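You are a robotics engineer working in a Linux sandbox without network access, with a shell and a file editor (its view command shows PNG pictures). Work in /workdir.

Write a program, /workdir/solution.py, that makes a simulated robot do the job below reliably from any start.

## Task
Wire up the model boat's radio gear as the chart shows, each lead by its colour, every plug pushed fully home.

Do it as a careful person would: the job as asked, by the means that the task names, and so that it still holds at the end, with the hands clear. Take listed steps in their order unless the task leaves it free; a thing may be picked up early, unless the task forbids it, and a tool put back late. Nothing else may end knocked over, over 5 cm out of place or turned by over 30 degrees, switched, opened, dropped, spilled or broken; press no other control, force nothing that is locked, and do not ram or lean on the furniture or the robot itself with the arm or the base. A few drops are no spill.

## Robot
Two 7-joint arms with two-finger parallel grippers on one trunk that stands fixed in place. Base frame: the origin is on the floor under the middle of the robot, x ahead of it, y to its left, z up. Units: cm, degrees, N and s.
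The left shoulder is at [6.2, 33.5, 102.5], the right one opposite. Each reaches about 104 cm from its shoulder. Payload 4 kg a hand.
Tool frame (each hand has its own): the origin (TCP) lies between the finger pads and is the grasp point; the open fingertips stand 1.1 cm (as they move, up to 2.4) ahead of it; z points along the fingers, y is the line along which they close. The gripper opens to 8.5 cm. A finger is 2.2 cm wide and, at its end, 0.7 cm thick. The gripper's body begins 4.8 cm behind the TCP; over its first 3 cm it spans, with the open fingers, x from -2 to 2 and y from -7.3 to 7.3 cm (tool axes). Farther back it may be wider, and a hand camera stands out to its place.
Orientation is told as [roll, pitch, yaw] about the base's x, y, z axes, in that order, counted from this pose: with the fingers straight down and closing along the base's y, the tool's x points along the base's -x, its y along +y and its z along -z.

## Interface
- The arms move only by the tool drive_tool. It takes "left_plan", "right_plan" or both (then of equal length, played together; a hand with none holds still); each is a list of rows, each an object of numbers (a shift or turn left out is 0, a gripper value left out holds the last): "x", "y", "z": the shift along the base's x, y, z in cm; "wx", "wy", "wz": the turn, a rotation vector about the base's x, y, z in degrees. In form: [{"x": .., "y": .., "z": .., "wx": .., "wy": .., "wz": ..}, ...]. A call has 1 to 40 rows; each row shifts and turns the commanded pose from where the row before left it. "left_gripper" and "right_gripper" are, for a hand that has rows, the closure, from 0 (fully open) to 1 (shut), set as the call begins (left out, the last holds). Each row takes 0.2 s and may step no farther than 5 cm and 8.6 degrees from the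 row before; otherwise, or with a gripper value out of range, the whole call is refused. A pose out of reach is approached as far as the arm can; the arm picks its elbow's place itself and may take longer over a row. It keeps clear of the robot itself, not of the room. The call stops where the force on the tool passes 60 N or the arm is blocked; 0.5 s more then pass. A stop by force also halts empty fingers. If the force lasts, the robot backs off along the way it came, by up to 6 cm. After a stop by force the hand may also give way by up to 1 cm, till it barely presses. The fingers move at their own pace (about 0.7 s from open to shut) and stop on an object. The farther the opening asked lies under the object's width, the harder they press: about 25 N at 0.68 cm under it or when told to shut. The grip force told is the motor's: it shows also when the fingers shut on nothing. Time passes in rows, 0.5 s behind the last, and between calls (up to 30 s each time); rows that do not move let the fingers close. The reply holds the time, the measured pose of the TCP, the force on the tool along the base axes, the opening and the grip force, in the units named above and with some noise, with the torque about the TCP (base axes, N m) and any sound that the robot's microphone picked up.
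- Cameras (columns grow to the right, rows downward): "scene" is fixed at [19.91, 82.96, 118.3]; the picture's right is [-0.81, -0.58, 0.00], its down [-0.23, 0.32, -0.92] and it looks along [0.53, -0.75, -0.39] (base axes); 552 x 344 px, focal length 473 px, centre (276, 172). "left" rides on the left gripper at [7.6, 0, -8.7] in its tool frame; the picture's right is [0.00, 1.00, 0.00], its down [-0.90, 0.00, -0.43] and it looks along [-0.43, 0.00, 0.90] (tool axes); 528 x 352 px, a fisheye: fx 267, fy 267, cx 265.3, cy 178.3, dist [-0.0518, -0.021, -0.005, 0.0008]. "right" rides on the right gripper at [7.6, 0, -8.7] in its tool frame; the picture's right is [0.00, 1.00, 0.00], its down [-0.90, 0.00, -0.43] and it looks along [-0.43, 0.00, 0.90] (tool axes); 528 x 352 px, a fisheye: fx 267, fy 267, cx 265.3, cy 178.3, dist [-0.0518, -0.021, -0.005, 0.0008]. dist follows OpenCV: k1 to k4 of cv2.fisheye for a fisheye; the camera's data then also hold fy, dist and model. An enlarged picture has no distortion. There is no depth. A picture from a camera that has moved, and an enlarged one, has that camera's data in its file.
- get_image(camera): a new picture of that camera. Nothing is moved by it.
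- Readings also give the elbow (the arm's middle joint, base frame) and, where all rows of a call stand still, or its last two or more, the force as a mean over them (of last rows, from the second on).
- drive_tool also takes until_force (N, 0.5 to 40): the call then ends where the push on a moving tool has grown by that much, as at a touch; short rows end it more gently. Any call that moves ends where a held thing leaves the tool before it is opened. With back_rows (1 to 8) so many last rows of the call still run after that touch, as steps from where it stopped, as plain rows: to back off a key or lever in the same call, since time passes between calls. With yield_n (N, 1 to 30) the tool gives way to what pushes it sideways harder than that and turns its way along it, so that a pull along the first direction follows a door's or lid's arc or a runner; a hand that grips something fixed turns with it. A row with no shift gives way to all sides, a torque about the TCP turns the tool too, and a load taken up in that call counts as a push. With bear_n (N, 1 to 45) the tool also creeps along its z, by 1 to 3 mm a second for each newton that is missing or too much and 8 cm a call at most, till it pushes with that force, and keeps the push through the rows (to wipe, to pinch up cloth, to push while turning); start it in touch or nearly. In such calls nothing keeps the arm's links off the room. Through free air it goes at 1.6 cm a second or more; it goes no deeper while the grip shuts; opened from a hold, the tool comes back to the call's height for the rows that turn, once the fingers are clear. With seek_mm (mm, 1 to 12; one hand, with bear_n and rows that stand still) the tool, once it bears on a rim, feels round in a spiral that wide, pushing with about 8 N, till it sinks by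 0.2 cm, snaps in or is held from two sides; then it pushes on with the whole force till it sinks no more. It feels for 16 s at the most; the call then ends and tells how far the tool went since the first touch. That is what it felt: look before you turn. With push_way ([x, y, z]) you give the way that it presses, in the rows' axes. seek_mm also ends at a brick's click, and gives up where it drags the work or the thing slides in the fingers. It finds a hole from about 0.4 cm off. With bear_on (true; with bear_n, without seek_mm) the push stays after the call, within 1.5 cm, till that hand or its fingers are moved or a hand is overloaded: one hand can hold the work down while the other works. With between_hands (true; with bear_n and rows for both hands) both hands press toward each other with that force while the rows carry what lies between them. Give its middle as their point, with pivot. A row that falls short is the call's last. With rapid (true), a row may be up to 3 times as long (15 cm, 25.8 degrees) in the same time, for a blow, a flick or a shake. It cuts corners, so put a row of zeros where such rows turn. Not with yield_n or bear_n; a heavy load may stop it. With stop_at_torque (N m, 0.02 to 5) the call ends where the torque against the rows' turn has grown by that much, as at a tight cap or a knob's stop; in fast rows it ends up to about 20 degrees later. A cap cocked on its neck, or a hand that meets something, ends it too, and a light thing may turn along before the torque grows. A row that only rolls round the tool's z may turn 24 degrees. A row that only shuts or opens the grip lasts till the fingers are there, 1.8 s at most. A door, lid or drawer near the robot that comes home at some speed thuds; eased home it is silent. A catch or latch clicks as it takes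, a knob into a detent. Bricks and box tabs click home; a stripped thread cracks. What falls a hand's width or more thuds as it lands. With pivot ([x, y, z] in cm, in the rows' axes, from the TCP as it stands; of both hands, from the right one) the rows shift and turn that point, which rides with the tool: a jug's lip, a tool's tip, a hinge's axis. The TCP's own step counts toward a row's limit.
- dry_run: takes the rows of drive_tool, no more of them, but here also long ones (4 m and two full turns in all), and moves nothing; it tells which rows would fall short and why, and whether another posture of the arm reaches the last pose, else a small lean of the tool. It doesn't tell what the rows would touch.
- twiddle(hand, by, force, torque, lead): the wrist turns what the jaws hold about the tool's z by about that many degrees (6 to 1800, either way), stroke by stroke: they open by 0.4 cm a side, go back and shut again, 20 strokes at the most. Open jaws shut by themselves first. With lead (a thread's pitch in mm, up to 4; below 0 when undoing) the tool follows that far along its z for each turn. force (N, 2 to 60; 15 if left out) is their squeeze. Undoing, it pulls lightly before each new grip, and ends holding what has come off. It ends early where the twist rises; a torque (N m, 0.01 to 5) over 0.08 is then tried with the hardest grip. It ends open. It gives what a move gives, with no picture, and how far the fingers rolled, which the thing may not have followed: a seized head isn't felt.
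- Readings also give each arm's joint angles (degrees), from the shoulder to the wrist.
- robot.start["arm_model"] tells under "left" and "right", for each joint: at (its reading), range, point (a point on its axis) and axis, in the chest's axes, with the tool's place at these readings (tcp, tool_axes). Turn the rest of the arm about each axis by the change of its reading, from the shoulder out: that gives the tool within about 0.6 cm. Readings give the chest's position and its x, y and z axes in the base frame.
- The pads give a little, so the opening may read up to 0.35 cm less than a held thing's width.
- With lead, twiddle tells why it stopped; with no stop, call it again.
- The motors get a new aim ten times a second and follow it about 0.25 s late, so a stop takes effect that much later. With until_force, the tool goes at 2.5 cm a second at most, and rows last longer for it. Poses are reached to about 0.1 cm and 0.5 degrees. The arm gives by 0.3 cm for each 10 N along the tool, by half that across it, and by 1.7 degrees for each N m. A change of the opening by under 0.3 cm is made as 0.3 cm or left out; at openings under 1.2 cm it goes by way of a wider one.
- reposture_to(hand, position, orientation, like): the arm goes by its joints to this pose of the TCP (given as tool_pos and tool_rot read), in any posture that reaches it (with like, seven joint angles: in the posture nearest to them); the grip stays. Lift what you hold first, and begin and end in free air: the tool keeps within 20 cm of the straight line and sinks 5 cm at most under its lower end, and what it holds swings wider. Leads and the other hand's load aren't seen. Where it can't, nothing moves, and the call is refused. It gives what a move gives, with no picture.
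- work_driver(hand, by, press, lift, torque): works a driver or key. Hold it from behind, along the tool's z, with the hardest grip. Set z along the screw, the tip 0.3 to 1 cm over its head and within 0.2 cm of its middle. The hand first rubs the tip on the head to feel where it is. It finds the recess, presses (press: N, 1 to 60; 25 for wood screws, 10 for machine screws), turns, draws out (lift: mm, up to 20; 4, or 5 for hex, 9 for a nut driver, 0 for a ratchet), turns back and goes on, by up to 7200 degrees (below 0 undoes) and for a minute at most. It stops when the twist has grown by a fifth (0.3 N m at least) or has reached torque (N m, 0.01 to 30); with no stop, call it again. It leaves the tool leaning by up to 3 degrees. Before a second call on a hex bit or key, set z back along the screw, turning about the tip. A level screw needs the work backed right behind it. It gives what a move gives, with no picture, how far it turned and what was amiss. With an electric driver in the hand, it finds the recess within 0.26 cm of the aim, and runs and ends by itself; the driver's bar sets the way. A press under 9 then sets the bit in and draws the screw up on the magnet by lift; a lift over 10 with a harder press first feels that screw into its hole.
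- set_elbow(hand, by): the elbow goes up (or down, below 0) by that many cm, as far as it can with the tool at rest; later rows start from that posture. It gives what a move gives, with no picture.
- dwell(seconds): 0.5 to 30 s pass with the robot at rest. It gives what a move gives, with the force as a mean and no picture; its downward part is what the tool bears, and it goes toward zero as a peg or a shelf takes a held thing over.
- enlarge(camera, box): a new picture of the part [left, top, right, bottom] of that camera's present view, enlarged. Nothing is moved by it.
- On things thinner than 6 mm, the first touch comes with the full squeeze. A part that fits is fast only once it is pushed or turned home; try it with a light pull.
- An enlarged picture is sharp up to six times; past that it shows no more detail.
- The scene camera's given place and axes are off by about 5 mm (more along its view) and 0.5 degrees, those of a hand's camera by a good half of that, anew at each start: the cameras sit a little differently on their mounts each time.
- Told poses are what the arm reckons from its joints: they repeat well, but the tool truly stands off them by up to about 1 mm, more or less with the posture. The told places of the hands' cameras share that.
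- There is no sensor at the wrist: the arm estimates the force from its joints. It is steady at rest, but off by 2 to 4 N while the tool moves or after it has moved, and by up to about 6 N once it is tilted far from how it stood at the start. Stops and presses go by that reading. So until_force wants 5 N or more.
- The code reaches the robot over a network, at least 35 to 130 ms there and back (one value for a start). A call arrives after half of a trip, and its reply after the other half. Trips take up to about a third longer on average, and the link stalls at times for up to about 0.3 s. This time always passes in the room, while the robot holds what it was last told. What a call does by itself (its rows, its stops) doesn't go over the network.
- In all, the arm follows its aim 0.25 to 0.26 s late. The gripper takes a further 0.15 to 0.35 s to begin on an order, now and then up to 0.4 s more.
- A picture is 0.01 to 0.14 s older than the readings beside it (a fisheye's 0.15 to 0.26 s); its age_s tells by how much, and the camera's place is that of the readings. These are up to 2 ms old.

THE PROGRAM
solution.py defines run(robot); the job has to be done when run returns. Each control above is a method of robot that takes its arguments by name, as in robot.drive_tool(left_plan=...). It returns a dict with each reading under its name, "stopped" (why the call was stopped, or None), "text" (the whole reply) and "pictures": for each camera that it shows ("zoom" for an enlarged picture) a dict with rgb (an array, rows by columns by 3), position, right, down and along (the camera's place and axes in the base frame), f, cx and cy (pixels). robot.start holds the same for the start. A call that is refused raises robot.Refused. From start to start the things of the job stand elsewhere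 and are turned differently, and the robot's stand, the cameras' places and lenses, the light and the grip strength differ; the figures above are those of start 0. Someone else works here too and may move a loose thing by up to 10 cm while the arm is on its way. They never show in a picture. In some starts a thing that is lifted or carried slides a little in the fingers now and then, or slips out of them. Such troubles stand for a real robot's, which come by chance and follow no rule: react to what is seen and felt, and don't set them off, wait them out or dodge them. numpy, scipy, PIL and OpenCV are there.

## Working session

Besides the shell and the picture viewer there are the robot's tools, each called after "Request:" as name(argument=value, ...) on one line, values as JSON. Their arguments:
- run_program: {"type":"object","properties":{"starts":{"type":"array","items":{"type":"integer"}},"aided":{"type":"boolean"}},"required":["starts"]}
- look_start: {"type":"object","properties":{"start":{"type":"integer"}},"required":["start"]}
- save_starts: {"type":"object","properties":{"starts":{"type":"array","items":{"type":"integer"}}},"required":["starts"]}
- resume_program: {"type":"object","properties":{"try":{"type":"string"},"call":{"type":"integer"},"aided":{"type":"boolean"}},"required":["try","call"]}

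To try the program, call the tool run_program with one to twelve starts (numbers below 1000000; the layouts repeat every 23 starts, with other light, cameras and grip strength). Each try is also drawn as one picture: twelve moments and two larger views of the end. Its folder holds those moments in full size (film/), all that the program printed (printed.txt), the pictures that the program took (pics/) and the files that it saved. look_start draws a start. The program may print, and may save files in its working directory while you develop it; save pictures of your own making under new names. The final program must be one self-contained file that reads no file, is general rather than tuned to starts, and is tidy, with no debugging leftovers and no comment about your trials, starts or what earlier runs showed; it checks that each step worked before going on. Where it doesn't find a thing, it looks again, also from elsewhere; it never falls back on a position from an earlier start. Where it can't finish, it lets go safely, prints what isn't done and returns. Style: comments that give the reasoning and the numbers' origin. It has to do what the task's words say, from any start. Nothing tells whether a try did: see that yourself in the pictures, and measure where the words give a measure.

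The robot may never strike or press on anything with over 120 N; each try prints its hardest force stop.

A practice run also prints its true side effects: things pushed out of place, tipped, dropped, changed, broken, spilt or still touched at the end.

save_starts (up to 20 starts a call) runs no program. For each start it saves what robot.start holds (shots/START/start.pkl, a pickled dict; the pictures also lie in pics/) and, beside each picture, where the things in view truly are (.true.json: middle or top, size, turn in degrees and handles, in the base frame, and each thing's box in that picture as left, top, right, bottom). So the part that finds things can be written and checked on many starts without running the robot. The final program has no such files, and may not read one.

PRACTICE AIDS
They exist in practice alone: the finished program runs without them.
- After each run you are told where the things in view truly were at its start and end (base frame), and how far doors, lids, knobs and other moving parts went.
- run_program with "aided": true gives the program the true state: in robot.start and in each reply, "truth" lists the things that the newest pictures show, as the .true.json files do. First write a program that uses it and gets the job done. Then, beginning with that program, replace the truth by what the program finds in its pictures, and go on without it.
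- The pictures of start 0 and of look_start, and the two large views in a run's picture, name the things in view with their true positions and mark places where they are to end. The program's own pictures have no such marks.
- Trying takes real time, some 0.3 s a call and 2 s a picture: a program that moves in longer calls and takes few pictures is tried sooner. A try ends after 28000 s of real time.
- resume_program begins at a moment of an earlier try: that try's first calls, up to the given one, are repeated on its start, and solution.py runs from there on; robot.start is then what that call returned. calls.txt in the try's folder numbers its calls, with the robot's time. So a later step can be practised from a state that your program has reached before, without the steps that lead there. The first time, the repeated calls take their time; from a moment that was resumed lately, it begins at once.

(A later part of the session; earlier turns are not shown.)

```bash
cd /workdir && sed -n 420,810p src/f_job.py
```

```text
        # Turned far, the barrel works toward the pads' end, where it gives all at once; more so with a long pin.
        tilt = min(BEST_TILT - 3 * (colour not in POWER_LEADS) - 2 * (hold.tilt < -6), hold.tilt + 22)
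        aim, rest = hold.swivelled(tilt), arms.force(hand)

        def still_to_go():
            return board.to_board(aim.tip(colour, arms.pose(hand)))[0] - MODULE_X[1] - 0.12  # less the tip's own radius

        # It takes about 15 N, under which the hand rises by itself as much as the plug stands up.
        pushed = 0.0
        while still_to_go() > 0.06 and pushed < 5 and np.linalg.norm(arms.force(hand) - rest) < 34 and self.holding():
            push = np.clip(0.7 * still_to_go() + 0.06, 0.12, 0.7 if pushed < 1 else 0.35)
            arms.step(hand, [-push / 3 * ahead] * 3)
            pushed += push
        note("  swivel", round(pushed, 2), round(still_to_go(), 2), arms.force(hand) - rest)  #DBG
        arms.step(hand, [0.6 * ahead + 0.15 * UP] * 4 + [()])
        return self.check_hold(colour, aim)

    def feel_module(self, colour, hold, socket, yaw, side):
        """Set the pin down just behind the socket.  Returns the true hold, and the hole (None if it is covered).

        The touch tells how far along the camera's line of sight the pin is.  Pin and hole
        are then measured in one picture and on one level, so the camera's own errors drop out.
        """
        arms, hand, lean, ahead = self.arms, self.hand, UPRIGHT - hold.tilt, heading(yaw)
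        top = self.board.socket(socket)
        spot = top + 0.85 * ahead - RING_HEIGHT * UP
        self.carry(colour, hold.on_tip(colour, spot + side * ahead + 4.5 * UP, yaw, lean))
        self.carry(colour, *[hold.on_tip(colour, spot + off * ahead + 0.8 * UP, yaw, lean) for off in (side, 0.0)], step=0.5, until_force=BUMP)
        self.lower(hold.on_tip(colour, spot, yaw, lean), 0.8, start=0.8)
        view = arms.picture(hand, HAND_BOX)
        seen, score = find_hold(colour, hold, [(arms.pose(hand), view)], 9)
        note("  hold", round(score, 2), hold.at, round(hold.tilt, 1), "=>", seen.at, round(seen.tilt, 1), truth_hold(colour, arms.pose(hand)))  #DBG
        hold, hole = seen if score > HOLD_CLEAR else hold, find_hole(view, top, HOLE_RADIUS[colour in POWER_LEADS], 0.45)
        low = hold.tip(colour, arms.pose(hand))[2] - spot[2]
        hold = hold.lowered(np.clip(low, -0.6, 0.6), arms.pose(hand))
        note("  hole", None if hole is None else hole - top, "low", round(low, 2), hold.at, "F", arms.force(hand))  #DBG
        arms.step(hand, [0.25 * UP] * 2)
        return hold, hole

    def plug_in(self, colour, hold, hole, yaw):
        """Put the pin into the hole and push till it snaps.  If it does not, take it out again."""
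        arms, hand, lean = self.arms, self.hand, UPRIGHT - hold.tilt
        aim = hold.on_tip(colour, hole, yaw, lean)
        self.carry(colour, raised(aim, 0.45), step=0.5)
        arms.heard.discard("snap")
        rest = arms.force(hand)
        self.lower(aim, PIN_LENGTH[colour in POWER_LEADS], start=0.25)
        off = hold.tip(colour, arms.pose(hand)) - hole
        note("  first", off, truth_hold(colour, arms.pose(hand)))  #DBG
        if off[2] > -0.22:  # on the rim
            arms.step(hand, [()] * 3, bear_n=9, seek_mm=3, push_way=[0, 0, -1])
            off = hold.tip(colour, arms.pose(hand)) - hole
            note("  seek", off, round(arms.pose(hand)[2] + hold.tilt, 1), arms.heard, truth_hold(colour, arms.pose(hand)))  #DBG
        if off[2] > -0.22:
            self.pull_out()
            return False
        self.push(colour, hold, UPRIGHT)
        jammed = "snap" not in arms.heard
        # A plug that is pushed sideways or stands 3 degrees askew jams: give way, and lean it to either side.
        for pitch in (UPRIGHT + 3, UPRIGHT - 2):
            if "snap" not in arms.heard:
                self.push(colour, hold, pitch, 0.025 * (arms.force(hand) - rest) * [1, 1, 0])
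        self.ease_off(rest)
        if "snap" not in arms.heard:
            self.pull_out()
            return False
        if jammed:  # it has latched, but may still stick 2 mm short
            arms.grip(hand, APPROACH_GAP)
            self.press_home(colour, hold)
        return True

    def push(self, colour, hold, pitch, aside=np.zeros(3)):
        """Bear down on the held plug in its socket, while leaning it to this pitch about its tip."""
        arms, hand = self.arms, self.hand
        pose = arms.pose(hand)
        turn = np.clip(pitch - hold.tilt - pose[2], -6, 6) * arms.axes(hand)[:, 1]
        arms.step(hand, [np.r_[aside, turn] / 3] * 3 + [()] * 3, bear_n=PUSH, push_way=list(unit(straight_push(pose))),
                  pivot=list(hold.tip(colour, pose) - pose[0]))
        note("  push", arms.heard, hold.tip(colour, arms.pose(hand)) - min((self.board.socket(s) for s in SOCKETS), key=lambda p: np.linalg.norm(p - pose[0])), round(arms.pose(hand)[2] + hold.tilt, 1))  #DBG

    def ease_off(self, rest):
        """Take the push off, so that the hand does not spring forward when the fingers open."""
        arms, hand = self.arms, self.hand
        back = -GIVE * max(0.0, arms.force(hand)[2] - rest[2] - 3) * straight_push(arms.pose(hand))
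        arms.step(hand, [back / 2] * 2)

    def press_home(self, colour, hold):
        """Shut the fingers on a plug that stands in its socket, and push.  Gripped afresh, it is straight and cannot jam."""
        arms, hand = self.arms, self.hand
        arms.grip(hand, 0.0)
        if self.holding():
            rest = arms.force(hand)
            self.push(colour, hold.swivelled(90.0 - arms.pose(hand)[2]), UPRIGHT)
            self.ease_off(rest)

    def pull_out(self):
        """Draw the held plug out of its socket.  The pop that this makes is no news."""
        heard = set(self.arms.heard)
        self.arms.step(self.hand, [0.4 * UP] * 6)
        self.arms.heard = heard

    def let_go(self):
        """Open the fingers round an upright plug and draw them away from it."""
        arms, hand = self.arms, self.hand
        arms.grip(hand, APPROACH_GAP)
        arms.step(hand, [0.15 * UP - 0.6 * heading(arms.pose(hand)[1])] * 6)

    # ------------------------------------------------------------ plugs that have come loose

    def open_holes(self, sockets):
        """Those of these sockets whose hole shows from two sides.  (From one, a plug's tail can look like a hole.)"""
        left, found = sorted(sockets, key=lambda s: -SIDE[self.hand] * SOCKETS[s][0]), set()
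        while left:
            group = [s for s in left if abs(SOCKETS[s][0] - SOCKETS[left[0]][0]) < 17]
            left, shown = left[len(group):], Counter()
            middle = self.board.to_base([0.0, (SOCKETS[group[0]][0] + SOCKETS[group[-1]][0]) / 2, 4.0])
            for views_left, offset in ((2, (2, 0)), (1, (-6, 7)), (0, (-6, -7))):
                view = self.picture_from(middle, 11.0, offset, 26.0)
                shown.update(s for s in group if find_hole(view, self.board.socket(s), HOLE_RADIUS[LEAD_OF[s] in POWER_LEADS], 0.2) is not None)
                if all(shown[s] >= 2 or shown[s] + views_left < 2 for s in group):
                    break
            note("  shown", dict(shown))  #DBG
            found |= {s for s in group if shown[s] >= 2}
        note("INSPECT", found)  #DBG
        return found

    def seats(self):
        """For each filled socket, how far its plug stands proud; None if the plug does not show.

        The views are low ones from the robot's side.  Looking between the fingers, the hand can stay almost upright.
        """
        arms, board, lifts = self.arms, self.board, {}
        for hand in sorted(HANDS, key=lambda h: h != self.hand):
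            row, seen = [s for s in SOCKETS if s in self.filled and (board.socket(s)[1] > 0) == (hand == "left")], {}
            for socket in row[::SIDE[hand]]:
                top, looks = board.socket(socket), []
                for turn, lean in ((155, -25), (130, -25), (160, -12)):  # a cord may hang in the way of the first
                    pose = looking_at(top + UP, 27.0, arms.outward(hand, top) - turn * SIDE[hand], lean, BETWEEN_FINGERS)
                    if not seen and not looks:
                        self.bring_out(hand)
                        arms.go(hand, raised(pose, 12.0), gap=8.5)
                    arms.go(hand, pose)
                    looks.append(find_seat(LEAD_OF[socket], arms.picture_of(hand, top + UP, 3.5), top))
                    if looks[-1][1] > SEAT_CLEAR:
                        break
                if len(looks) > 1: note("  looks", socket, np.round(looks, 2).tolist())  #DBG
                seen[socket] = max(looks, key=lambda look: look[1])
            note("  seats", hand, {s: (round(float(a), 2), round(float(b), 2)) for s, (a, b) in seen.items()})  #DBG
            if seen:
                arms.go(hand, raised(arms.pose(hand), 12.0))
                # What all of them have in common is the arm's own error.
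                usual = np.median([0.0] + [lift for lift, score in seen.values() if score > SEAT_SEEN])
                lifts.update({s: lift - usual if score > SEAT_SEEN else None for s, (lift, score) in seen.items()})
        return lifts

    def inspect(self):
        """Are all plugs that were put in still home?  A cord that catches in another's loop can draw its plugs up.

        One that does not look it is pressed in; if that has been done, it is taken out and put in afresh.
        """
        if "pop" in self.arms.heard:
            self.arms.heard.discard("pop")
            self.redone.clear()
        lifts = self.seats()
        hidden = {s for s, lift in lifts.items() if lift is None}
        proud = {s for s in set(lifts) - hidden if lifts[s] > PROUD * (1 + (self.redone[s] > 1))}
        note("INSPECT proud", proud, "hidden", hidden)  #DBG
        empty = self.open_holes(hidden | proud)
        self.filled -= empty
        doubtful = sorted((proud | {s for s in hidden if not self.redone[s]}) - empty)
        for socket in doubtful:
            self.redone[socket] += 1
            (self.press if self.redone[socket] % 2 else self.replug)(socket)
        return not empty and not doubtful

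    def mend(self, colour):
        """A plug was heard to unlatch during work on this lead: find out which."""
        if self.inspect():  # it does not show, so try the likeliest
            middle = np.mean([SOCKETS[s][0] for s in CHART[colour]])
            for socket in sorted(self.filled, key=lambda s: (LEAD_OF[s] != colour, abs(SOCKETS[s][0] - middle)))[:4]:
                if self.press(socket):
                    break

    def take_standing(self, socket):
        """Grasp the plug that stands in this socket; returns its hold."""
        arms, board, top = self.arms, self.board, self.board.socket(socket)
        self.bring_out("left" if top[1] > 0 else "right")
        hand, hold = self.hand, self.planner.hold(self.behind(socket), BEST_TILT)
        pose = hold.pose(top + (BARREL_HALF + 0.25) * UP, self.planner.socket_yaw(hand, socket, hold), 90.0)
        self.swing(hold, board.to_base([6.0, SOCKETS[socket][0], CARRY_HEIGHT + 8]), raised(drawn_back(pose, 3.0), 9.0), False)
        arms.go(hand, drawn_back(pose, 3.0), pose, gap=APPROACH_GAP, step=0.5, until_force=BUMP)
        arms.grip(hand, 0.0)
        if not self.holding():
            self.filled.discard(socket)
            self.let_go()
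            raise Setback(f"the fingers did not close on a plug in {socket}")
        return hold

    def press(self, socket):
        """Push the plug that stands in this socket home; returns whether it had been unlatched."""
        note("PRESS", socket)  #DBG
        hold = self.take_standing(socket)
        self.arms.heard.discard("snap")
        self.press_home(LEAD_OF[socket], hold)
        self.let_go()
        self.rise()
        return "snap" in self.arms.heard

    def unplug(self, socket):
        """Take out the plug that stands in this socket; returns its hold."""
        hold = self.take_standing(socket)
        self.filled.discard(socket)
        self.pull_out()
        return hold

    def behind(self, socket):
        """A plug for this socket, lying on the table behind it."""
        return Plug(LEAD_OF[socket], [*self.board.to_base([CLEAR_BEHIND, SOCKETS[socket][0], BARREL_RADIUS]), 0.0, 0.0])

    def replug(self, socket):
        """Take the plug that stands in this socket out and put it in afresh."""
        note("REPLUG", socket)  #DBG
        hold = self.unplug(socket)
        with self.putting_back(self.behind(socket), Hold(hold.at, 0.0)):
            self.deliver(LEAD_OF[socket], hold, socket, upright=True)

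    # ------------------------------------------------------------ plugs that lie badly

    def lay_out(self, socket, loose):
        """Get a lead's loose end into the open, wherever it is, by the end that is in this socket.

        That is taken out and lifted over the loose plug till it hangs clear of the other leads.  The hand
        then comes down and away along the board, which lays it flat, and plugs its own end in again.
        """
        arms, board, colour, y = self.arms, self.board, LEAD_OF[socket], SOCKETS[socket][0]
        laid = self.free_place(self.behind(socket), lambda place: abs(board.to_board(place.at)[1] - y) > 10)
        beside = board.to_board(laid.at)[1]
        end = board.to_base([10.0, beside - 24 * np.sign(beside - y), CARRY_HEIGHT])
        way = unit((laid.at - end) * [1, 1, 0])
        under = np.r_[loose[0].at[:2], board.table] if loose else board.to_base([BOARD_BACK, y, 0.0])
        note("LAYOUT", socket, laid.pose)  #DBG
        hold = self.unplug(socket)
        self.last_seen[colour] = laid.at
        with self.putting_back(self.behind(socket), Hold(hold.at, 0.0)):
            self.carry(colour, raised(arms.pose(self.hand), 4.0))
            self.rise()
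            hang = HANG_HEIGHT * UP - HANG_OUT * way
            for at in (under + hang - 4 * UP, under + hang + LOOP_HEIGHT * UP, laid.at + hang + 9 * UP, laid.at + hang,
                       laid.at + hang - 2 * way - 9 * UP, end):
                self.carry(colour, hold.pose(at, bearing(way), 15 + hold.tilt), step=0.5, until_force=BUMP)
                arms.call("get_image", camera="scene"); note("  hang", truth_of(colour))  #DBG
            self.deliver(colour, self.check_hold(colour, hold), socket)

    def lay_down(self, laid, hold):
        """Carry the held plug to where it is to lie, lower it till it or a fingertip touches, and let go."""
        arms, pose = self.arms, self.planner.grasp(self.hand, laid, hold)
        at = arms.tcp(self.hand)
        if np.linalg.norm(at - pose[0]) < 12 and self.board.to_board(at)[0] > BOARD_BACK + 1:
            arms.go(self.hand, raised(pose, 3.0), step=0.5, until_force=BUMP)  # low, so that its mate stays where it is
        else:
            self.hover(pose)
        self.lower(pose, 0.5, start=1.5)
        arms.grip(self.hand, APPROACH_GAP)
        self.last_seen[laid.colour] = np.mean([laid.at] + [p.at for p in self.planner.loose if p.colour == laid.colour][:1], axis=0)
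        self.rise()

    def free_place(self, plug, fits, look=True):
        """Choose a place for this plug on the table behind the board, from a new look or the latest."""
        board, anchor = self.board, self.anchor(plug.colour)
        middle = board.to_base([15.0, board.to_board(plug.at if anchor is None else (plug.at + anchor) / 2)[1], 0.0])
        if look:
            self.look(middle, 19.0)
        cords = self.cords(middle, 19.0, board.table + np.arange(0.2, 4.0, 0.6), plug.colour)
        return self.planner.open_place(plug, anchor, cords, fits)

    def can_lay(self, hand, plug, hold, laid):
        pose = self.planner.grasp(hand, laid, hold)
        return self.planner.reaches(hand, pose) and self.planner.room(pose, plug) > 0.4

    @contextmanager
    def putting_back(self, plug, hold):
        """After a setback, lay down the plug if it is still held: in the open if there is a place, else as `plug`."""
        try:
            yield
        except Setback as setback:
            note("  trouble:", setback)  #DBG
            if self.holding():
                self.rise()
                laid = plug
                with suppress(Setback):
                    laid = self.free_place(plug, lambda place: self.can_lay(self.hand, plug, hold, place), look=False)
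                self.lay_down(laid, hold)
            raise

    def shift(self, hand, plug, hold, laid):
        """Take a plug as best it can be taken, and lay it down in a better place."""
        note("SHIFT", plug.colour, hand, plug.pose, hold.tilt, "to", laid.pose)  #DBG
        self.bring_out(hand)
        with self.putting_back(plug, hold):
            self.lay_down(laid, self.pick_up(plug, hold))

    def fetch(self, plug):
        """Bring a plug that the fingers cannot get at into the open by its cord.

        Held much more than 5 cm behind it, a plug whose mate is in does not follow, but rolls back.
        """
        arms, planner, board = self.arms, self.planner, self.board
        path = trace_cord(plug, self.views, board, 12.0 if self.anchor(plug.colour) is None else 5.5)
        note("FETCH", plug.colour, plug.pose, len(path))  #DBG
        options = []
        for k in range(2, len(path) - 1):
            if abs(path[k + 1, 2] - path[k - 1, 2]) > 1.5 * TRACE_STEP:  # too steep to be taken from above
                continue
            at = np.r_[path[k, :2], max(path[k, 2], board.floor(path[k] + 0.3 * UP) + 0.15)]
            others = self.cords(at, 3.0, at[2] + np.arange(-1.0, 3.0, 0.5), plug.colour)
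            for hand in HANDS:
                for turn in (0, 180):
                    piece = Plug(plug.colour, [*at, bearing(path[k + 1] - path[k - 1]) + turn, 0.0])
                    cost, hold = planner.best_hold(hand, piece, {0: 0, -10: 1, 10: 1, -20: 3, 20: 3}, (0.0, -0.7, 0.7), 1.6)
                    if hold is not None and hold.at[2] < FINGERTIP - 0.08:
                        cost += 0.6 * k + 40 * clutter(piece, others, True) + 5 * max(hold.at[2], 2.0) + 0.1 * abs(at[1] - arms.shoulder[hand][1])
                        options.append((cost + 0.03 * abs(wrap(piece.yaw - arms.outward(hand, at))) + 3 * self.chance.random(), hand, piece, hold, turn))
        if not options:
            raise Setback(f"the {plug.colour} plug cannot be reached")
        _, hand, piece, hold, turn = min(options, key=lambda option: option[0])
        span, start = np.linalg.norm(plug.at - piece.at), planner.grasp(hand, piece, hold)

        def end_for(laid):
            yaw = start[1] + wrap(laid.yaw + turn - start[1])
            return Hold(hold.at, 0.0).pose(laid.at - span * laid.pin + (0.5 + 0.2 * span) * UP, yaw, 0.0)

        def fits(laid):
            end = end_for(laid)
            return (abs(end[1] - arms.outward(hand, end[0])) < YAW_RANGE and arms.stretch(hand, end) < ARM_LENGTH + 3
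                    and planner.room(end, plug) > 0.5)

        laid = self.free_place(plug, fits)
        note("  pinch", hand, piece.pose, hold.tilt, hold.at, "to", laid.pose)  #DBG
        self.bring_out(hand)
        self.hover(start, gap=APPROACH_GAP)
        arms.picture(hand, CLOSE_BOX)  #DBG
        self.lower(start, 0.2)
        arms.grip(hand, 0.0)
        if not 0.1 < arms.gap(hand) < 0.7:
            raise Setback("the fingers did not close on the cord")
        # A plug that is on or before the board has to be lifted over the modules.
        behind = board.to_board(plug.at)[0] > BOARD_BACK
        end, height = end_for(laid), max(start[0][2] + 2, board.table + (5.0 + 0.4 * span if behind else 11.0 + 0.6 * span))
        self.last_seen[plug.colour] = laid.at
        arms.go(hand, raised(start, height - start[0][2]), raised(end, height - end[0][2]), end, step=0.5, until_force=BUMP)
        arms.grip(hand, APPROACH_GAP)
        self.rise()

    def rise(self):
        """From anywhere low, up into free air with the fingers down."""
        arms, hand = self.arms, self.hand
        at, yaw, lean = arms.pose(hand)
        high = np.r_[at[:2], max(at[2], self.board.table + 22)]
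        outward = arms.outward(hand, at)
        if lean < 56:
            arms.move({hand: [drawn_back((at, yaw, lean), 3.0), (high, yaw, lean), (high, yaw, min(lean, 12.0))]})
        else:
            arms.move({hand: [(at + 3 * UP - heading(yaw), yaw, lean - 10), (at + 8 * UP + heading(outward), outward, 55.0),
                              (high + 4 * heading(outward), outward, 12.0)]}, step=2.0)
        if arms.tcp(hand)[2] > self.board.table + 18 and arms.pose(hand)[2] < 30:
            arms.settle_posture(hand)

    def recover(self):
        """After a setback: let go, and get clear."""
        if self.hand is not None and self.arms.tcp(self.hand)[2] < self.board.table + 21:
            self.arms.grip(self.hand, APPROACH_GAP)
            self.rise()


def straight_push(pose):
    """The way to drive an upright plug so that it is pushed straight down.

    Under the load the hand swings up about the wrist and the arm, which carries the fingers forward.
    """
    return -UP - 0.7 * np.tan(np.radians(90 - pose[2])) * heading(pose[1])


def settle(plug, board, error):
    """A plug seen too high by `error`.  If it then seems to lie on what is under it, it does so exactly."""
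    height = plug.at[2] - error
    tilt = np.radians(abs(plug.pitch) if abs(plug.pitch) > 5 else 0.0)
    length = BARREL_HALF + PIN_LENGTH[plug.colour in POWER_LEADS]
    rest = board.floor(plug.at + 0.5 * UP) + max(BARREL_RADIUS * np.cos(tilt) + BARREL_HALF * np.sin(tilt), length * np.sin(tilt))
    pose = [*plug.at[:2], rest if height < rest + 0.25 else height, plug.yaw, plug.pitch if tilt else 0.0]
    return Plug(plug.colour, pose, plug.score)
```

```bash
cd /workdir && cat src/b_view.py src/c_plugs.py
```

```text
# ---------------------------------------------------------------- pictures

class View:
    """A picture and its camera.  `mount` corrects the told place: shift and turn in camera axes."""

    def __init__(self, picture, mount=np.zeros(6)):
        self.rgb = np.asarray(picture["rgb"])
        self.told_at = np.array(picture["position"], float)
        axes = np.array([picture["right"], picture["down"], picture["along"]], float).T
        self.told_axes = Rotation.from_matrix(axes).as_matrix()
        self.focal = np.array([picture["f"], picture.get("fy", picture["f"])], float)
        self.middle = np.array([picture["cx"], picture["cy"]], float)
        self.fisheye = np.array(picture["dist"]) if picture.get("model") == "fisheye" else None
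        self.maps, self.gain = {}, np.ones(3, np.float32)
        self.set_mount(mount)

    def set_mount(self, mount):
        self.at = self.told_at + self.told_axes @ mount[:3]
        self.axes = self.told_axes @ Rotation.from_rotvec(mount[3:], degrees=True).as_matrix()

    def project(self, points):
        q = (np.asarray(points, float) - self.at) @ self.axes
        if self.fisheye is None:
            return q[..., :2] / np.maximum(q[..., 2:], 1e-3) * self.focal + self.middle
        off = np.maximum(np.linalg.norm(q[..., :2], axis=-1, keepdims=True), 1e-9)
        angle = np.minimum(np.arctan2(off, q[..., 2:]), 1.4)
        bent = angle * np.polyval(np.r_[self.fisheye[::-1], 1.0], angle ** 2)
        return q[..., :2] / off * bent * self.focal + self.middle

    def sees(self, points, margin=3):
        pixel = self.project(points)
        return ((pixel > margin) & (pixel < np.array(self.rgb.shape[1::-1]) - margin)).all(-1)

    def sample(self, image, points):
        """Values of `image` at a 2-D array of points in space (pixel centres lie at +0.5)."""
        pixel = (self.project(points) - 0.5).astype(np.float32)
        return cv2.remap(image, pixel, None, cv2.INTER_LINEAR, borderMode=cv2.BORDER_REPLICATE)

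    def slide(self, point, height):
        """Move a point along its line of sight to this height."""
        way = point - self.at
        return self.at + way * (height - self.at[2]) / way[..., 2:]


def level_grid(middle, half, step):
    """Square grid of points round `middle`: first index along x, second along y."""
    d = np.arange(-round(half / step), round(half / step) + 1) * step
    return middle + np.stack(np.broadcast_arrays(d[:, None], d[None, :], 0.0), -1)


def find_hole(view, near, radius, within):
    """Middle of the socket nearest to the look of one, on the level of `near`; None if unsure.

    A socket is a dark disc in a thin bright ring.  That step from dark to bright survives
    shadow, the black module and most glare, so it is all that is asked for.
    """
    step = 0.02
    if not view.sees(near, 12):
        return None
    grid = level_grid(near, within + 0.5, step)
    grey = np.log(view.rgb.astype(np.float32).mean(2) + 12.0)
    patch = cv2.GaussianBlur(view.sample(grey, grid), (0, 0), 1.0)
    rays = heading(np.arange(0.0, 360.0, 11.25))[:, :2]
    n, edge = len(patch), int(0.5 / step)

    def shifted(offset):
        i, j = np.rint(offset / step).astype(int) + edge
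        return patch[i:i + n - 2 * edge, j:j + n - 2 * edge]

    rise = np.stack([shifted(r * (radius + 0.025)) - shifted(r * (radius - 0.07)) for r in rays])
    score = np.minimum(rise, 0.25).mean(0) + np.minimum(np.percentile(rise, 25, axis=0), 0.25)
    middle = np.array(np.unravel_index(score.argmax(), score.shape), float) + edge
    # Fit a circle to the steepest rise on each ray, twice, leaving out hidden parts.
    along = np.arange(radius - 0.14, radius + 0.1, 0.005) / step
    for _ in range(2):
        at = (middle + rays[:, None] * along[None, :, None]).astype(np.float32)
        slope = np.diff(cv2.remap(patch, at[..., 1], at[..., 0], cv2.INTER_CUBIC), axis=1)
        slope = cv2.GaussianBlur(slope, (9, 1), 2.0)
        found = (along[slope.argmax(1)] + along[1:][slope.argmax(1)]) / 2
        design, good = np.c_[rays, np.ones(len(rays))], slope.max(1) > 0.003
        for limit in (0.06, 0.035, 0.025):
            if good.sum() < 20:
                return None
            fit = np.linalg.lstsq(design[good], found[good], rcond=None)[0]
            good = (np.abs(design @ fit - found) < limit / step) & (slope.max(1) > 0.003)
        middle += fit[:2]
    if good.sum() < 22 or abs(fit[2] * step - radius + 0.02) > 0.055:
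        return None
    return grid[0, 0] + np.r_[middle * step, 0.0]


class Board:
    """Where the board stands: its origin and its turn about the vertical."""

    def __init__(self, pose):
        self.pose = np.array(pose, float)
        self.origin, self.yaw, self.table = self.pose[:3], self.pose[3], self.pose[2]
        self.axes = Rotation.from_euler("z", self.yaw, degrees=True).as_matrix()

    def to_base(self, points):
        return np.asarray(points, float) @ self.axes.T + self.origin

    def to_board(self, points):
        return (points - self.origin) @ self.axes

    def socket(self, name):
        return self.to_base([0.0, *SOCKETS[name]])

    def open_to_plugs(self, points):
        """Is this on the table, within a lead's length of the board and short of the chart?"""
        x, y, _ = np.moveaxis(self.to_board(points), -1, 0)
        return (x > -11) & (x < np.where(np.abs(y) < CHART_HALF, CHART_FOOT, 33)) & (np.abs(y) < 60)

    def floor(self, point):
        """The height of what is under a point."""
        x, y, z = self.to_board(point)
        return self.table + max([0.0] + [top for x0, x1, y0, y1, top in FIXTURES if x0 < x < x1 and y0 < y < y1 and top < z])

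    def off_chart(self, points):
        x, y, z = np.moveaxis(self.to_board(points), -1, 0)
        return np.maximum((z - CHART_SLOPE * (x - CHART_FOOT)) / np.hypot(1.0, CHART_SLOPE), np.abs(y) - CHART_HALF)

    def clearance(self, points, boxes=()):
        """How far points are from the fixtures, the chart and any further boxes (not the table)."""
        x, y, z = np.moveaxis(self.to_board(points), -1, 0)
        gaps = [self.off_chart(points)]
        for x0, x1, y0, y1, top in [*FIXTURES, *boxes]:
            out = np.stack([np.maximum(x0 - x, x - x1), np.maximum(y0 - y, y - y1), z - top])
            gaps.append(np.linalg.norm(np.maximum(out, 0), axis=0) + np.minimum(out.max(0), 0))
        return np.min(gaps, axis=0)


def find_board(views):
    """Rough pose of the board from the five coloured module tops; None if they are not seen."""
    tops = [(x, y + f * half, top, hue) for y, half, top, hue in MODULES if hue is not None
            for x in np.linspace(MODULE_X[0] + 0.4, MODULE_X[1] - 0.4, 4) for f in np.linspace(-0.9, 0.9, 4)]
    tops = np.array(tops)
    colours = [cv2.cvtColor(v.rgb.astype(np.float32) / 255, cv2.COLOR_RGB2HSV) for v in views]

    def share_seen(poses):
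        points = (poses[:, None, :3] + heading(poses[:, 3])[:, None] * tops[:, :1]
                  + heading(poses[:, 3] + 90)[:, None] * tops[:, 1:2] + UP * tops[:, 2:3])
        hits = []
        for view, hsv in zip(views, colours):
            pixel = (view.project(points) - 0.5).astype(np.float32)
            h, s, v = cv2.split(cv2.remap(hsv, pixel, None, cv2.INTER_NEAREST))
            hits.append((np.abs(wrap(h - tops[:, 3])) < 14) & (s > 0.5) & (v > 0.15))
        return np.mean(hits, (0, 2))

    # Anywhere before the robot, at the height of a table, about square to the robot.
    poses = lattice(np.arange(48, 76, 2.0), np.arange(-26, 27, 2.0), np.arange(68, 81, 3.0), np.arange(-12, 13, 4.0))
    for size in (1.0, 0.4, 0.2):
        best = poses[share_seen(poses).argmax()]
        d = np.arange(-3, 4) * size
        poses = best + lattice(d, d, d, d)
    share = share_seen(poses)
    return Board(poses[share > 0.97 * share.max()].mean(0)) if share.max() > 0.3 else None


def calibrate(shots, board):
    """Fit the board's pose and both cameras' mounts to the sockets seen in (hand, view) pairs.

    The mounts are told to about 3 mm and 0.3 degrees only, which is more than a hole's radius.
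    Returns the board, the mounts and, for each hand, the number of views that bear them out.
    """
    guess = np.r_[board.pose, np.zeros(12)]
    prior = np.r_[np.full(4, 2.0), np.tile([0.4, 0.4, 0.4, 0.4, 0.4, 0.4], 2)]

    def apply(x):
        for hand, view in shots:
            view.set_mount(x[4 + 6 * HANDS.index(hand):][:6])
        return Board(x[:4])

    def misses(x, seen):
        """How far each line of sight passes from its socket, in the picture's two directions."""
        placed = apply(x)
        return np.array([(v.project(placed.socket(name)) - pixel) / v.focal * depth
                         for _, v, name, pixel, depth in seen])

    x, seen = guess, []
    for within in (1.2, 0.5):
        board, seen = apply(x), []
        for hand, view in shots:
            for name in SOCKETS:
                hole = find_hole(view, board.socket(name), HOLE_RADIUS[LEAD_OF[name] in POWER_LEADS], within)
                if hole is not None:
                    seen.append((hand, view, name, view.project(hole), np.linalg.norm(hole - view.at)))
        if len(seen) < 8:
            return board, dict.fromkeys(HANDS, np.zeros(6)), dict.fromkeys(HANDS, 0)
        # Told poses are good to about 1 mm, so that is the scale of an honest miss.
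        x = least_squares(lambda x: np.r_[misses(x, seen).ravel() / 0.1, (x - guess) / prior], x, loss="soft_l1").x
    good = np.linalg.norm(misses(x, seen), axis=1) < 0.25
    note("calib", np.round(x, 2), len(seen), good.sum(), np.sqrt((misses(x, seen)[good] ** 2).mean()).round(3))  #DBG
    keep("calib", dict(x=x, seen=[(h, v.told_at, v.told_axes, v.focal, v.middle, n, p, d) for h, v, n, p, d in seen]))  #DBG
    counts = {h: len({id(s[1]) for s, ok in zip(seen, good) if ok and s[0] == h}) for h in HANDS}
    return apply(x), dict(zip(HANDS, x[4:].reshape(2, 6))), counts



# ---------------------------------------------------------------- finding plugs

class Plug:
    """A plug: the middle of its barrel, the bearing of its tail and how far the tail is raised."""

    def __init__(self, colour, pose, score=1.0):
        self.colour, self.score = colour, score
        self.pose = np.array(pose, float)
        self.at, self.yaw, self.pitch = self.pose[:3], self.pose[3], self.pose[4]
        self.pin = pin_way(self.pose)


def pin_way(poses):
    pitch = np.radians(poses[..., 4:])
    return -np.cos(pitch) * heading(poses[..., 3]) - np.sin(pitch) * UP


def colour_map(view, colour):
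    """A picture that is about 1 higher on a lead of this colour than beside it."""
    if colour not in view.maps:
        rgb = cv2.GaussianBlur(view.rgb.astype(np.float32), (0, 0), 0.7) * view.gain
        if colour == "white":  # white is told by being brighter than what is next to it, in light or shade
            view.maps[colour] = np.log(rgb.min(2) + 10.0) / 0.3
        else:
            hue, saturation, value = cv2.split(cv2.cvtColor(rgb, cv2.COLOR_RGB2HSV))
            hue -= 5 * ramp(view.rgb[..., 0], 245, 254)  # where red is overexposed, green gains on it
            low, high = HUES[colour]
            beyond = np.abs(wrap(hue - (low + high) / 2)) - (high - low) / 2
            view.maps[colour] = ((1 - ramp(beyond, 0, 3.7)) * ramp(saturation, 0.25, 0.6) * ramp(value, 10, 25)).astype(np.float32)
    return view.maps[colour]


def table_gain(view, board):
    """Channel gains that make the bare table grey, which takes out the camera's colour cast."""
    grid = level_grid(board.to_base([20.0, board.to_board(view.at)[1], 0.0]), 9.0, 0.3)
    rgb = view.sample(view.rgb, grid)[view.sees(grid)].astype(np.float32) + 1.0
    lit = rgb[rgb.sum(1) >= np.median(rgb.sum(1))]
    tint = np.median(lit / lit.mean(1, keepdims=True), axis=0)
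    return np.clip(1.0 / tint, 0.85, 1.18).astype(np.float32)


# A plug's outline.  Flanks: place along the axis, radius.  Rims: place, radius, and angles round
# the half of the rim that shows, without its middle, which the pin or the cord hides.
FLANKS = [(t, 0.64) for t in (-1.0, -0.5, 0.0, 0.5, 1.0)] + [(-1.7, 0.33), (-2.1, 0.28)]
RIMS = [(BARREL_HALF, 0.63, (30, 55, 125, 150)), (-BARREL_HALF, 0.6, (20, 40, 140, 160))]


def outline(poses, eye, flanks=FLANKS, rims=RIMS):
    """Points on the outline of plugs as seen from `eye`, and the outward direction at each."""
    middle, pin = poses[:, None, :3], pin_way(poses)[:, None]
    side = unit(np.cross(pin, middle - eye))
    along, radius = np.array(flanks).T[..., None]
    points = [middle + along * pin + sign * radius * side for sign in (-1, 1)]
    normals = [np.broadcast_to(sign * side, points[0].shape) for sign in (-1, 1)]
    for along, radius, angles in rims:
        end = middle + along * pin
        sight = unit(end - eye)
        squash = (sight * pin).sum(-1, keepdims=True)
        outward = np.sign(along) * unit(pin - squash * sight)
        turn = np.radians(angles)[:, None]
        points.append(end + radius * (np.cos(turn) * side + np.abs(squash) * np.sin(turn) * outward))
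        normals.append(unit(np.abs(squash) * np.cos(turn) * side + np.sin(turn) * outward))
    return np.concatenate(points, 1), np.concatenate(normals, 1)


def likeness(poses, colour, views, probes=(0.06, 0.14, 0.28)):
    """For each view and pose, how much of the outline has the colour inside and not outside."""
    scores = []
    for view in views:
        points, normals = outline(poses, view.at)
        image = colour_map(view, colour)
        steps = [view.sample(image, points - d * normals) - view.sample(image, points + d * normals) for d in probes]
        scores.append((np.clip(steps, -0.3, 1.0) * view.sees(points)).mean((0, 2)))
    return np.array(scores)


def climb(score, start, spread, rounds=9, count=160):
    """Maximise by drawing trials round the best ones so far (the cross-entropy method)."""
    chance = np.random.default_rng(0)
    best, shape = np.array(start, float), np.diag(np.square(spread)) + 1e-12 * np.eye(len(start))
    for _ in range(rounds):
        trials = best + chance.normal(size=(count, len(best))) @ np.linalg.cholesky(shape).T
        top = trials[np.argsort(-score(trials))[:count // 8]]
        shape = 0.3 * shape + 0.7 * (top - best).T @ (top - best) / len(top)
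        best = top.mean(0)
    return best


def fit_plug(plug, views, spread):
    """The pose near `plug` that suits the views best."""
    def score(poses):
        stray = ((poses - plug.pose) / np.maximum(spread, 1e-3)) ** 2
        return likeness(poses, plug.colour, views).mean(0) - 0.002 * stray.sum(1)

    pose = climb(score, plug.pose, spread)
    return Plug(plug.colour, pose, likeness(pose[None], plug.colour, views).mean())


def fullness(pose, colour, view):
    """Share of the barrel's inside that stands out from its surroundings; lettering has gaps."""
    image, pin = colour_map(view, colour), pin_way(pose)
    side = unit(np.cross(pin, pose[:3] - view.at))
    inside = pose[:3] + np.linspace(-1.2, 1.2, 17)[:, None, None] * pin + np.linspace(-0.4, 0.4, 7)[:, None] * side
    points, normals = outline(pose[None], view.at)
    inside, around = view.sample(image, inside), np.median(view.sample(image, points + 0.3 * normals))
    return np.mean(inside - around > 0.5 * max(np.percentile(inside, 75) - around, 0.3)) ** 2


def cord_sign(plug, views):
    """How clearly a cord leaves the tail, 3.4 cm from the middle, where a pin would have ended."""
    fan = np.repeat(plug.pose[None, None], 5, 0).repeat(25, 1)
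    fan[..., 3] += np.linspace(-30, 30, 25)
    fan[..., 4] += np.linspace(-8, 8, 5)[:, None]
    ridges = [v.sample(colour_map(v, plug.colour), plug.at - 3.4 * pin_way(fan)) for v in views]
    return np.mean([np.minimum(r.max(1) - np.median(r, axis=1), 1.0) for r in ridges])


def disc(radius):
    size = 2 * int(round(radius)) + 1
    return cv2.getStructuringElement(cv2.MORPH_ELLIPSE, (size, size))


def find_plugs(colour, views, board, spot, half):
    """All plugs of this colour within `half` of `spot` that two of the views agree on, the clearest first."""
    step, found = 0.12, []
    grid = level_grid(np.r_[spot[:2], board.table + BARREL_RADIUS], half + 3.0, step)
    for view in views:
        # Barrels are wider than cords and narrower than modules or the chart's fields.
        flat = view.sample(colour_map(view, colour), grid)
        blobs = cv2.morphologyEx(flat, cv2.MORPH_OPEN, disc(0.4 / step)) - cv2.morphologyEx(flat, cv2.MORPH_OPEN, disc(1.0 / step))
        blobs = cv2.GaussianBlur(np.minimum(blobs, 1.0) * view.sees(grid), (0, 0), 0.6 / step)
        peaks = (blobs == cv2.dilate(blobs, disc(1.2 / step))) & (blobs > 0.25) & board.open_to_plugs(grid)
        for peak in grid[peaks][np.argsort(-blobs[peaks])][:10]:
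            seeing = [v for v in views if v.sees(peak, 8)]
            if len(seeing) < 2 or any(np.linalg.norm(view.slide(p.at, peak[2]) - peak) < 1.3 for p in found):
                continue
            # One view gives the line of sight; the others tell how high on it the plug is.
            places = np.array([view.slide(peak, board.table + h) for h in np.arange(BARREL_RADIUS, 9.0, 0.55)])
            poses = np.array([[*at, yaw, pitch] for at in places[board.clearance(places) > 0.2]
                              for yaw in range(0, 360, 15) for pitch in (0, 35, 70)])
            if not len(poses):
                continue
            rough = likeness(poses, colour, seeing, (0.35,)).mean(0)
            if rough.max() < PLUG_SEEN:
                continue
            ends = [fit_plug(Plug(colour, pose), seeing, [0.3, 0.3, 0.4, 10, 12])
                    for pose in (poses[rough.argmax()], poses[rough.argmax()] * [1, 1, 1, 1, -1] + [0, 0, 0, 180, 0])]
            for end in ends:  # a plug is as sure as its second best view
                scores = likeness(end.pose[None], colour, seeing)[:, 0] * [fullness(end.pose, colour, v) for v in seeing]
                end.score = np.sort(scores)[-2] * (0.6 + 0.4 * cord_sign(end, seeing)) * (end.pitch > -45)
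            plug = max(ends, key=lambda p: p.score)
            if (plug.score > PLUG_SEEN and plug.at[2] > board.table and board.open_to_plugs(plug.at)
                    and board.clearance(plug.at) > 0.3 and all(np.linalg.norm(plug.at - p.at) > 1.1 for p in found)):
                found.append(plug)
    return sorted(found, key=lambda p: -p.score)


TRACE_STEP = 0.6


def streak_map(view, colour, spot):
    """Like colour_map, from 0 to 1, but only for what is under 2 cm wide at the distance of `spot`."""
    width = int(2.0 * view.focal[0] / ((spot - view.at) @ view.axes[:, 2])) | 1
    streaks = cv2.morphologyEx(colour_map(view, colour), cv2.MORPH_TOPHAT, np.ones((width, width), np.uint8))
    return ramp(streaks, 0.4, 1.2) if colour == "white" else streaks


def cord_points(colour, views, spot, half, heights):
    """Places (x, y) round `spot` where all views show this lead at one of these heights."""
    streaks = [cv2.dilate(streak_map(v, colour, spot), disc(2)) for v in views]
    points = [np.full((1, 2), 1e3)]
    for height in heights:
        grid = level_grid(np.r_[spot[:2], height], half, 0.15)
        seen = np.array([v.sees(grid) for v in views])
        shown = np.array([v.sample(s, grid) > 0.5 for v, s in zip(views, streaks)])
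        points.append(grid[(shown | ~seen).all(0) & (2 * seen.sum(0) > len(views))][:, :2])
    return np.concatenate(points)


def trace_cord(plug, views, board, length):
    """Points along the cord from a plug's tail on, as far as it shows within this length (a beam search)."""
    step, bends = TRACE_STEP, np.random.default_rng(0).normal(size=(60, 3)) * 0.25
    streaks = [cv2.GaussianBlur(streak_map(v, plug.colour, plug.at), (0, 0), 1.5) for v in views]
    paths, ways = (plug.at - RELIEF_END * plug.pin)[None, None], -plug.pin[None]
    totals, shown = np.zeros(1), np.ones((1, 1))
    for _ in range(int(length / step)):
        next_ways = unit(ways[:, None] + bends)
        ends = paths[:, -1:] + step * next_ways
        seen = np.mean([v.sample(s, ends) * v.sees(ends) for v, s in zip(views, streaks)], axis=0)
        buried = (ends[..., 2] < board.table - 0.1) | (board.clearance(ends) < -0.2)
        gains = totals[:, None] + seen - 0.8 * ((next_ways - ways[:, None]) ** 2).sum(-1) - buried
        i, j = np.unravel_index(np.argsort(-gains.ravel())[:80], gains.shape)
        paths, shown = np.concatenate([paths[i], ends[i, j, None]], 1), np.c_[shown[i], seen[i, j]]
        ways, totals = next_ways[i, j], gains[i, j]
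    lost = np.flatnonzero(np.convolve(shown[0], np.ones(3) / 3, "valid") < 0.4)
    return paths[0, :lost[0] + 1] if len(lost) else paths[0]


def believable(plug, views, board):
    """A plug that does not show clearly has to lie on something and have a cord.

    White lettering on the modules and the chart, and the light along the board's edge, can pass for a white plug.
    """
    lying = 0.35 < plug.at[2] - board.floor(plug.at) < 1.8 and -15 < plug.pitch < 45
    if plug.colour != "white":
        sure, likely = plug.score > PLUG_SURE, plug.score > PLUG_LIKELY and lying
    else:
        behind = board.to_board(plug.at)[0] - BOARD_BACK
        sure, likely = plug.score > 0.8 and lying and behind > 0, plug.score > 0.6 and lying and 2 < behind < 19
    return sure or (likely and len(trace_cord(plug, views, board, 6.0)) > 7)


def edge_map(view, blur):
    """The direction of edges as (cos, sin) of twice its angle, about 1 long on any clear edge, faint or strong."""
    if blur not in view.maps:
        log = np.log(cv2.GaussianBlur(view.rgb.astype(np.float32), (0, 0), 1.2) + 15.0)
        dx, dy = (cv2.Sobel(log, cv2.CV_32F, *order, scale=0.125) for order in ((1, 0), (0, 1)))
        power = (dx ** 2 + dy ** 2).sum(2)
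        doubled = np.dstack([(dx ** 2 - dy ** 2).sum(2), 2 * (dx * dy).sum(2)])
        scale = (power + cv2.dilate(power, disc(3))) / 2 + 0.015 ** 2  # the last is the pictures' grain
        view.maps[blur] = cv2.GaussianBlur(doubled / scale[..., None], (0, 0), blur)
    return view.maps[blur]


def edge_share(poses, colour, view, blur):
    """Like likeness, for one close view.

    The glossy barrel and the pin mirror what is round them, so here any edge that runs the right way
    counts, also those inside the outline (at angles below 0).
    """
    shoulder, tip = PIN_RIMS[colour in POWER_LEADS]
    flanks = [(-2.2, 0.26), (-1.85, 0.31), shoulder]
    rims = [(BARREL_HALF, 0.63, (25, 40, 55, 70, 110, 125, 140, 155)), (-1.33, 0.61, (20, 35, 50, 130, 145, 160)),
            (*shoulder, (30, 50, 130, 150)), (*tip, (60, 80, 100, 120))]
    inner = [(-1.24, 0.63, (-30, -50, -70, -90, -110, -130, -150)), (-1.33, 0.38, (-50, -90, -130)), (-RELIEF_END, 0.24, (-50, -90, -130))]
    points, normals = outline(poses, view.at, flanks, rims + inner)
    x, y = np.moveaxis(unit(view.project(points + 0.01 * normals) - view.project(points)), -1, 0)
    along = (view.sample(edge_map(view, blur), points) * np.dstack([x * x - y * y, 2 * x * y])).sum(-1)
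    return 1.2 * along.mean(1) + 0.2 * likeness(poses, colour, [view], (0.06,))[0]


def find_hold(colour, hold, shots, leeway):
    """How the plug lies between the fingers in these (pose, view) pairs, and how well that shows.

    One camera cannot tell how far along its line of sight the plug is; that is taken from `hold`.
    The plug may have turned by `leeway` degrees since, and have slid by 0.04 cm for each of them.
    """
    def in_tool(x):
        """x: slide along the plug, place across the jaws, depth, tilt (about the pads' middle)."""
        tilt = np.radians(x[:, 3:])
        pin = np.c_[-np.cos(tilt), 0 * tilt, np.sin(tilt)]
        return hold.pivot * [1, 0, 1] + (hold.ahead + x[:, :1]) * pin + np.c_[0 * tilt, x[:, 1:3]]

    def shown(x, blur):
        return np.mean([edge_share(np.c_[at + in_tool(x) @ tool_axes(yaw, lean).T, np.full(len(x), yaw), lean + x[:, 3]], colour, view, blur)
                        for (at, yaw, lean), view in shots], axis=0)

    def score(x, blur=1.5):
        return shown(x, blur) - 0.004 * (((x - [0, 0, 0, hold.tilt]) / [0.6, 0.2, 0.05, 12]) ** 2).sum(1)

    trials = lattice(0.04 * np.arange(-leeway, leeway + 1, 2), np.arange(-0.24, 0.25, 0.08), 0.0, hold.tilt + np.arange(-leeway, leeway + 1, 3))
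    x = climb(score, trials[score(trials, 2.5).argmax()], [0.08, 0.04, 0.03, 3.0])
    at = in_tool(x[None])[0]
    return Hold(at - (at - CAMERA_AT) * x[2] / (at - CAMERA_AT)[2], x[3]), shown(x[None], 1.5)[0]


def overlaid(colour, hold, pose, view):
    """Does another coloured lead's cord run across the held barrel?  One that does covers a tenth of it or more."""
    barrel = hold.at + np.linspace(-1.3, 1.1, 25)[:, None, None] * hold.pin + np.linspace(-0.5, 0.5, 11)[:, None] * [0, 1, 0]
    barrel = pose[0] + barrel @ tool_axes(*pose[1:]).T
    return any(np.mean(view.sample(colour_map(view, other), barrel) > 0.5) > 0.07 for other in HUES if other != colour)


def find_seat(colour, view, top):
    """How far a plug stands over the socket's rim at `top`, from a low view, and how well it shows."""
    across = bearing(top - view.at) + 90
    lift, aside, slant = lattice(np.arange(-0.3, 0.8, 0.03), np.arange(-0.24, 0.25, 0.03), np.arange(-4.0, 4.1, 2.0)).T
    poses = np.c_[top + np.outer(lift, UP) + np.outer(aside, heading(across)), np.full(len(lift), across), 90 + slant]
    poses[:, :3] -= BARREL_HALF * pin_way(poses)
    scores = edge_share(poses, colour, view, 1.5)
    return lift[scores.argmax()], scores.max()
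```

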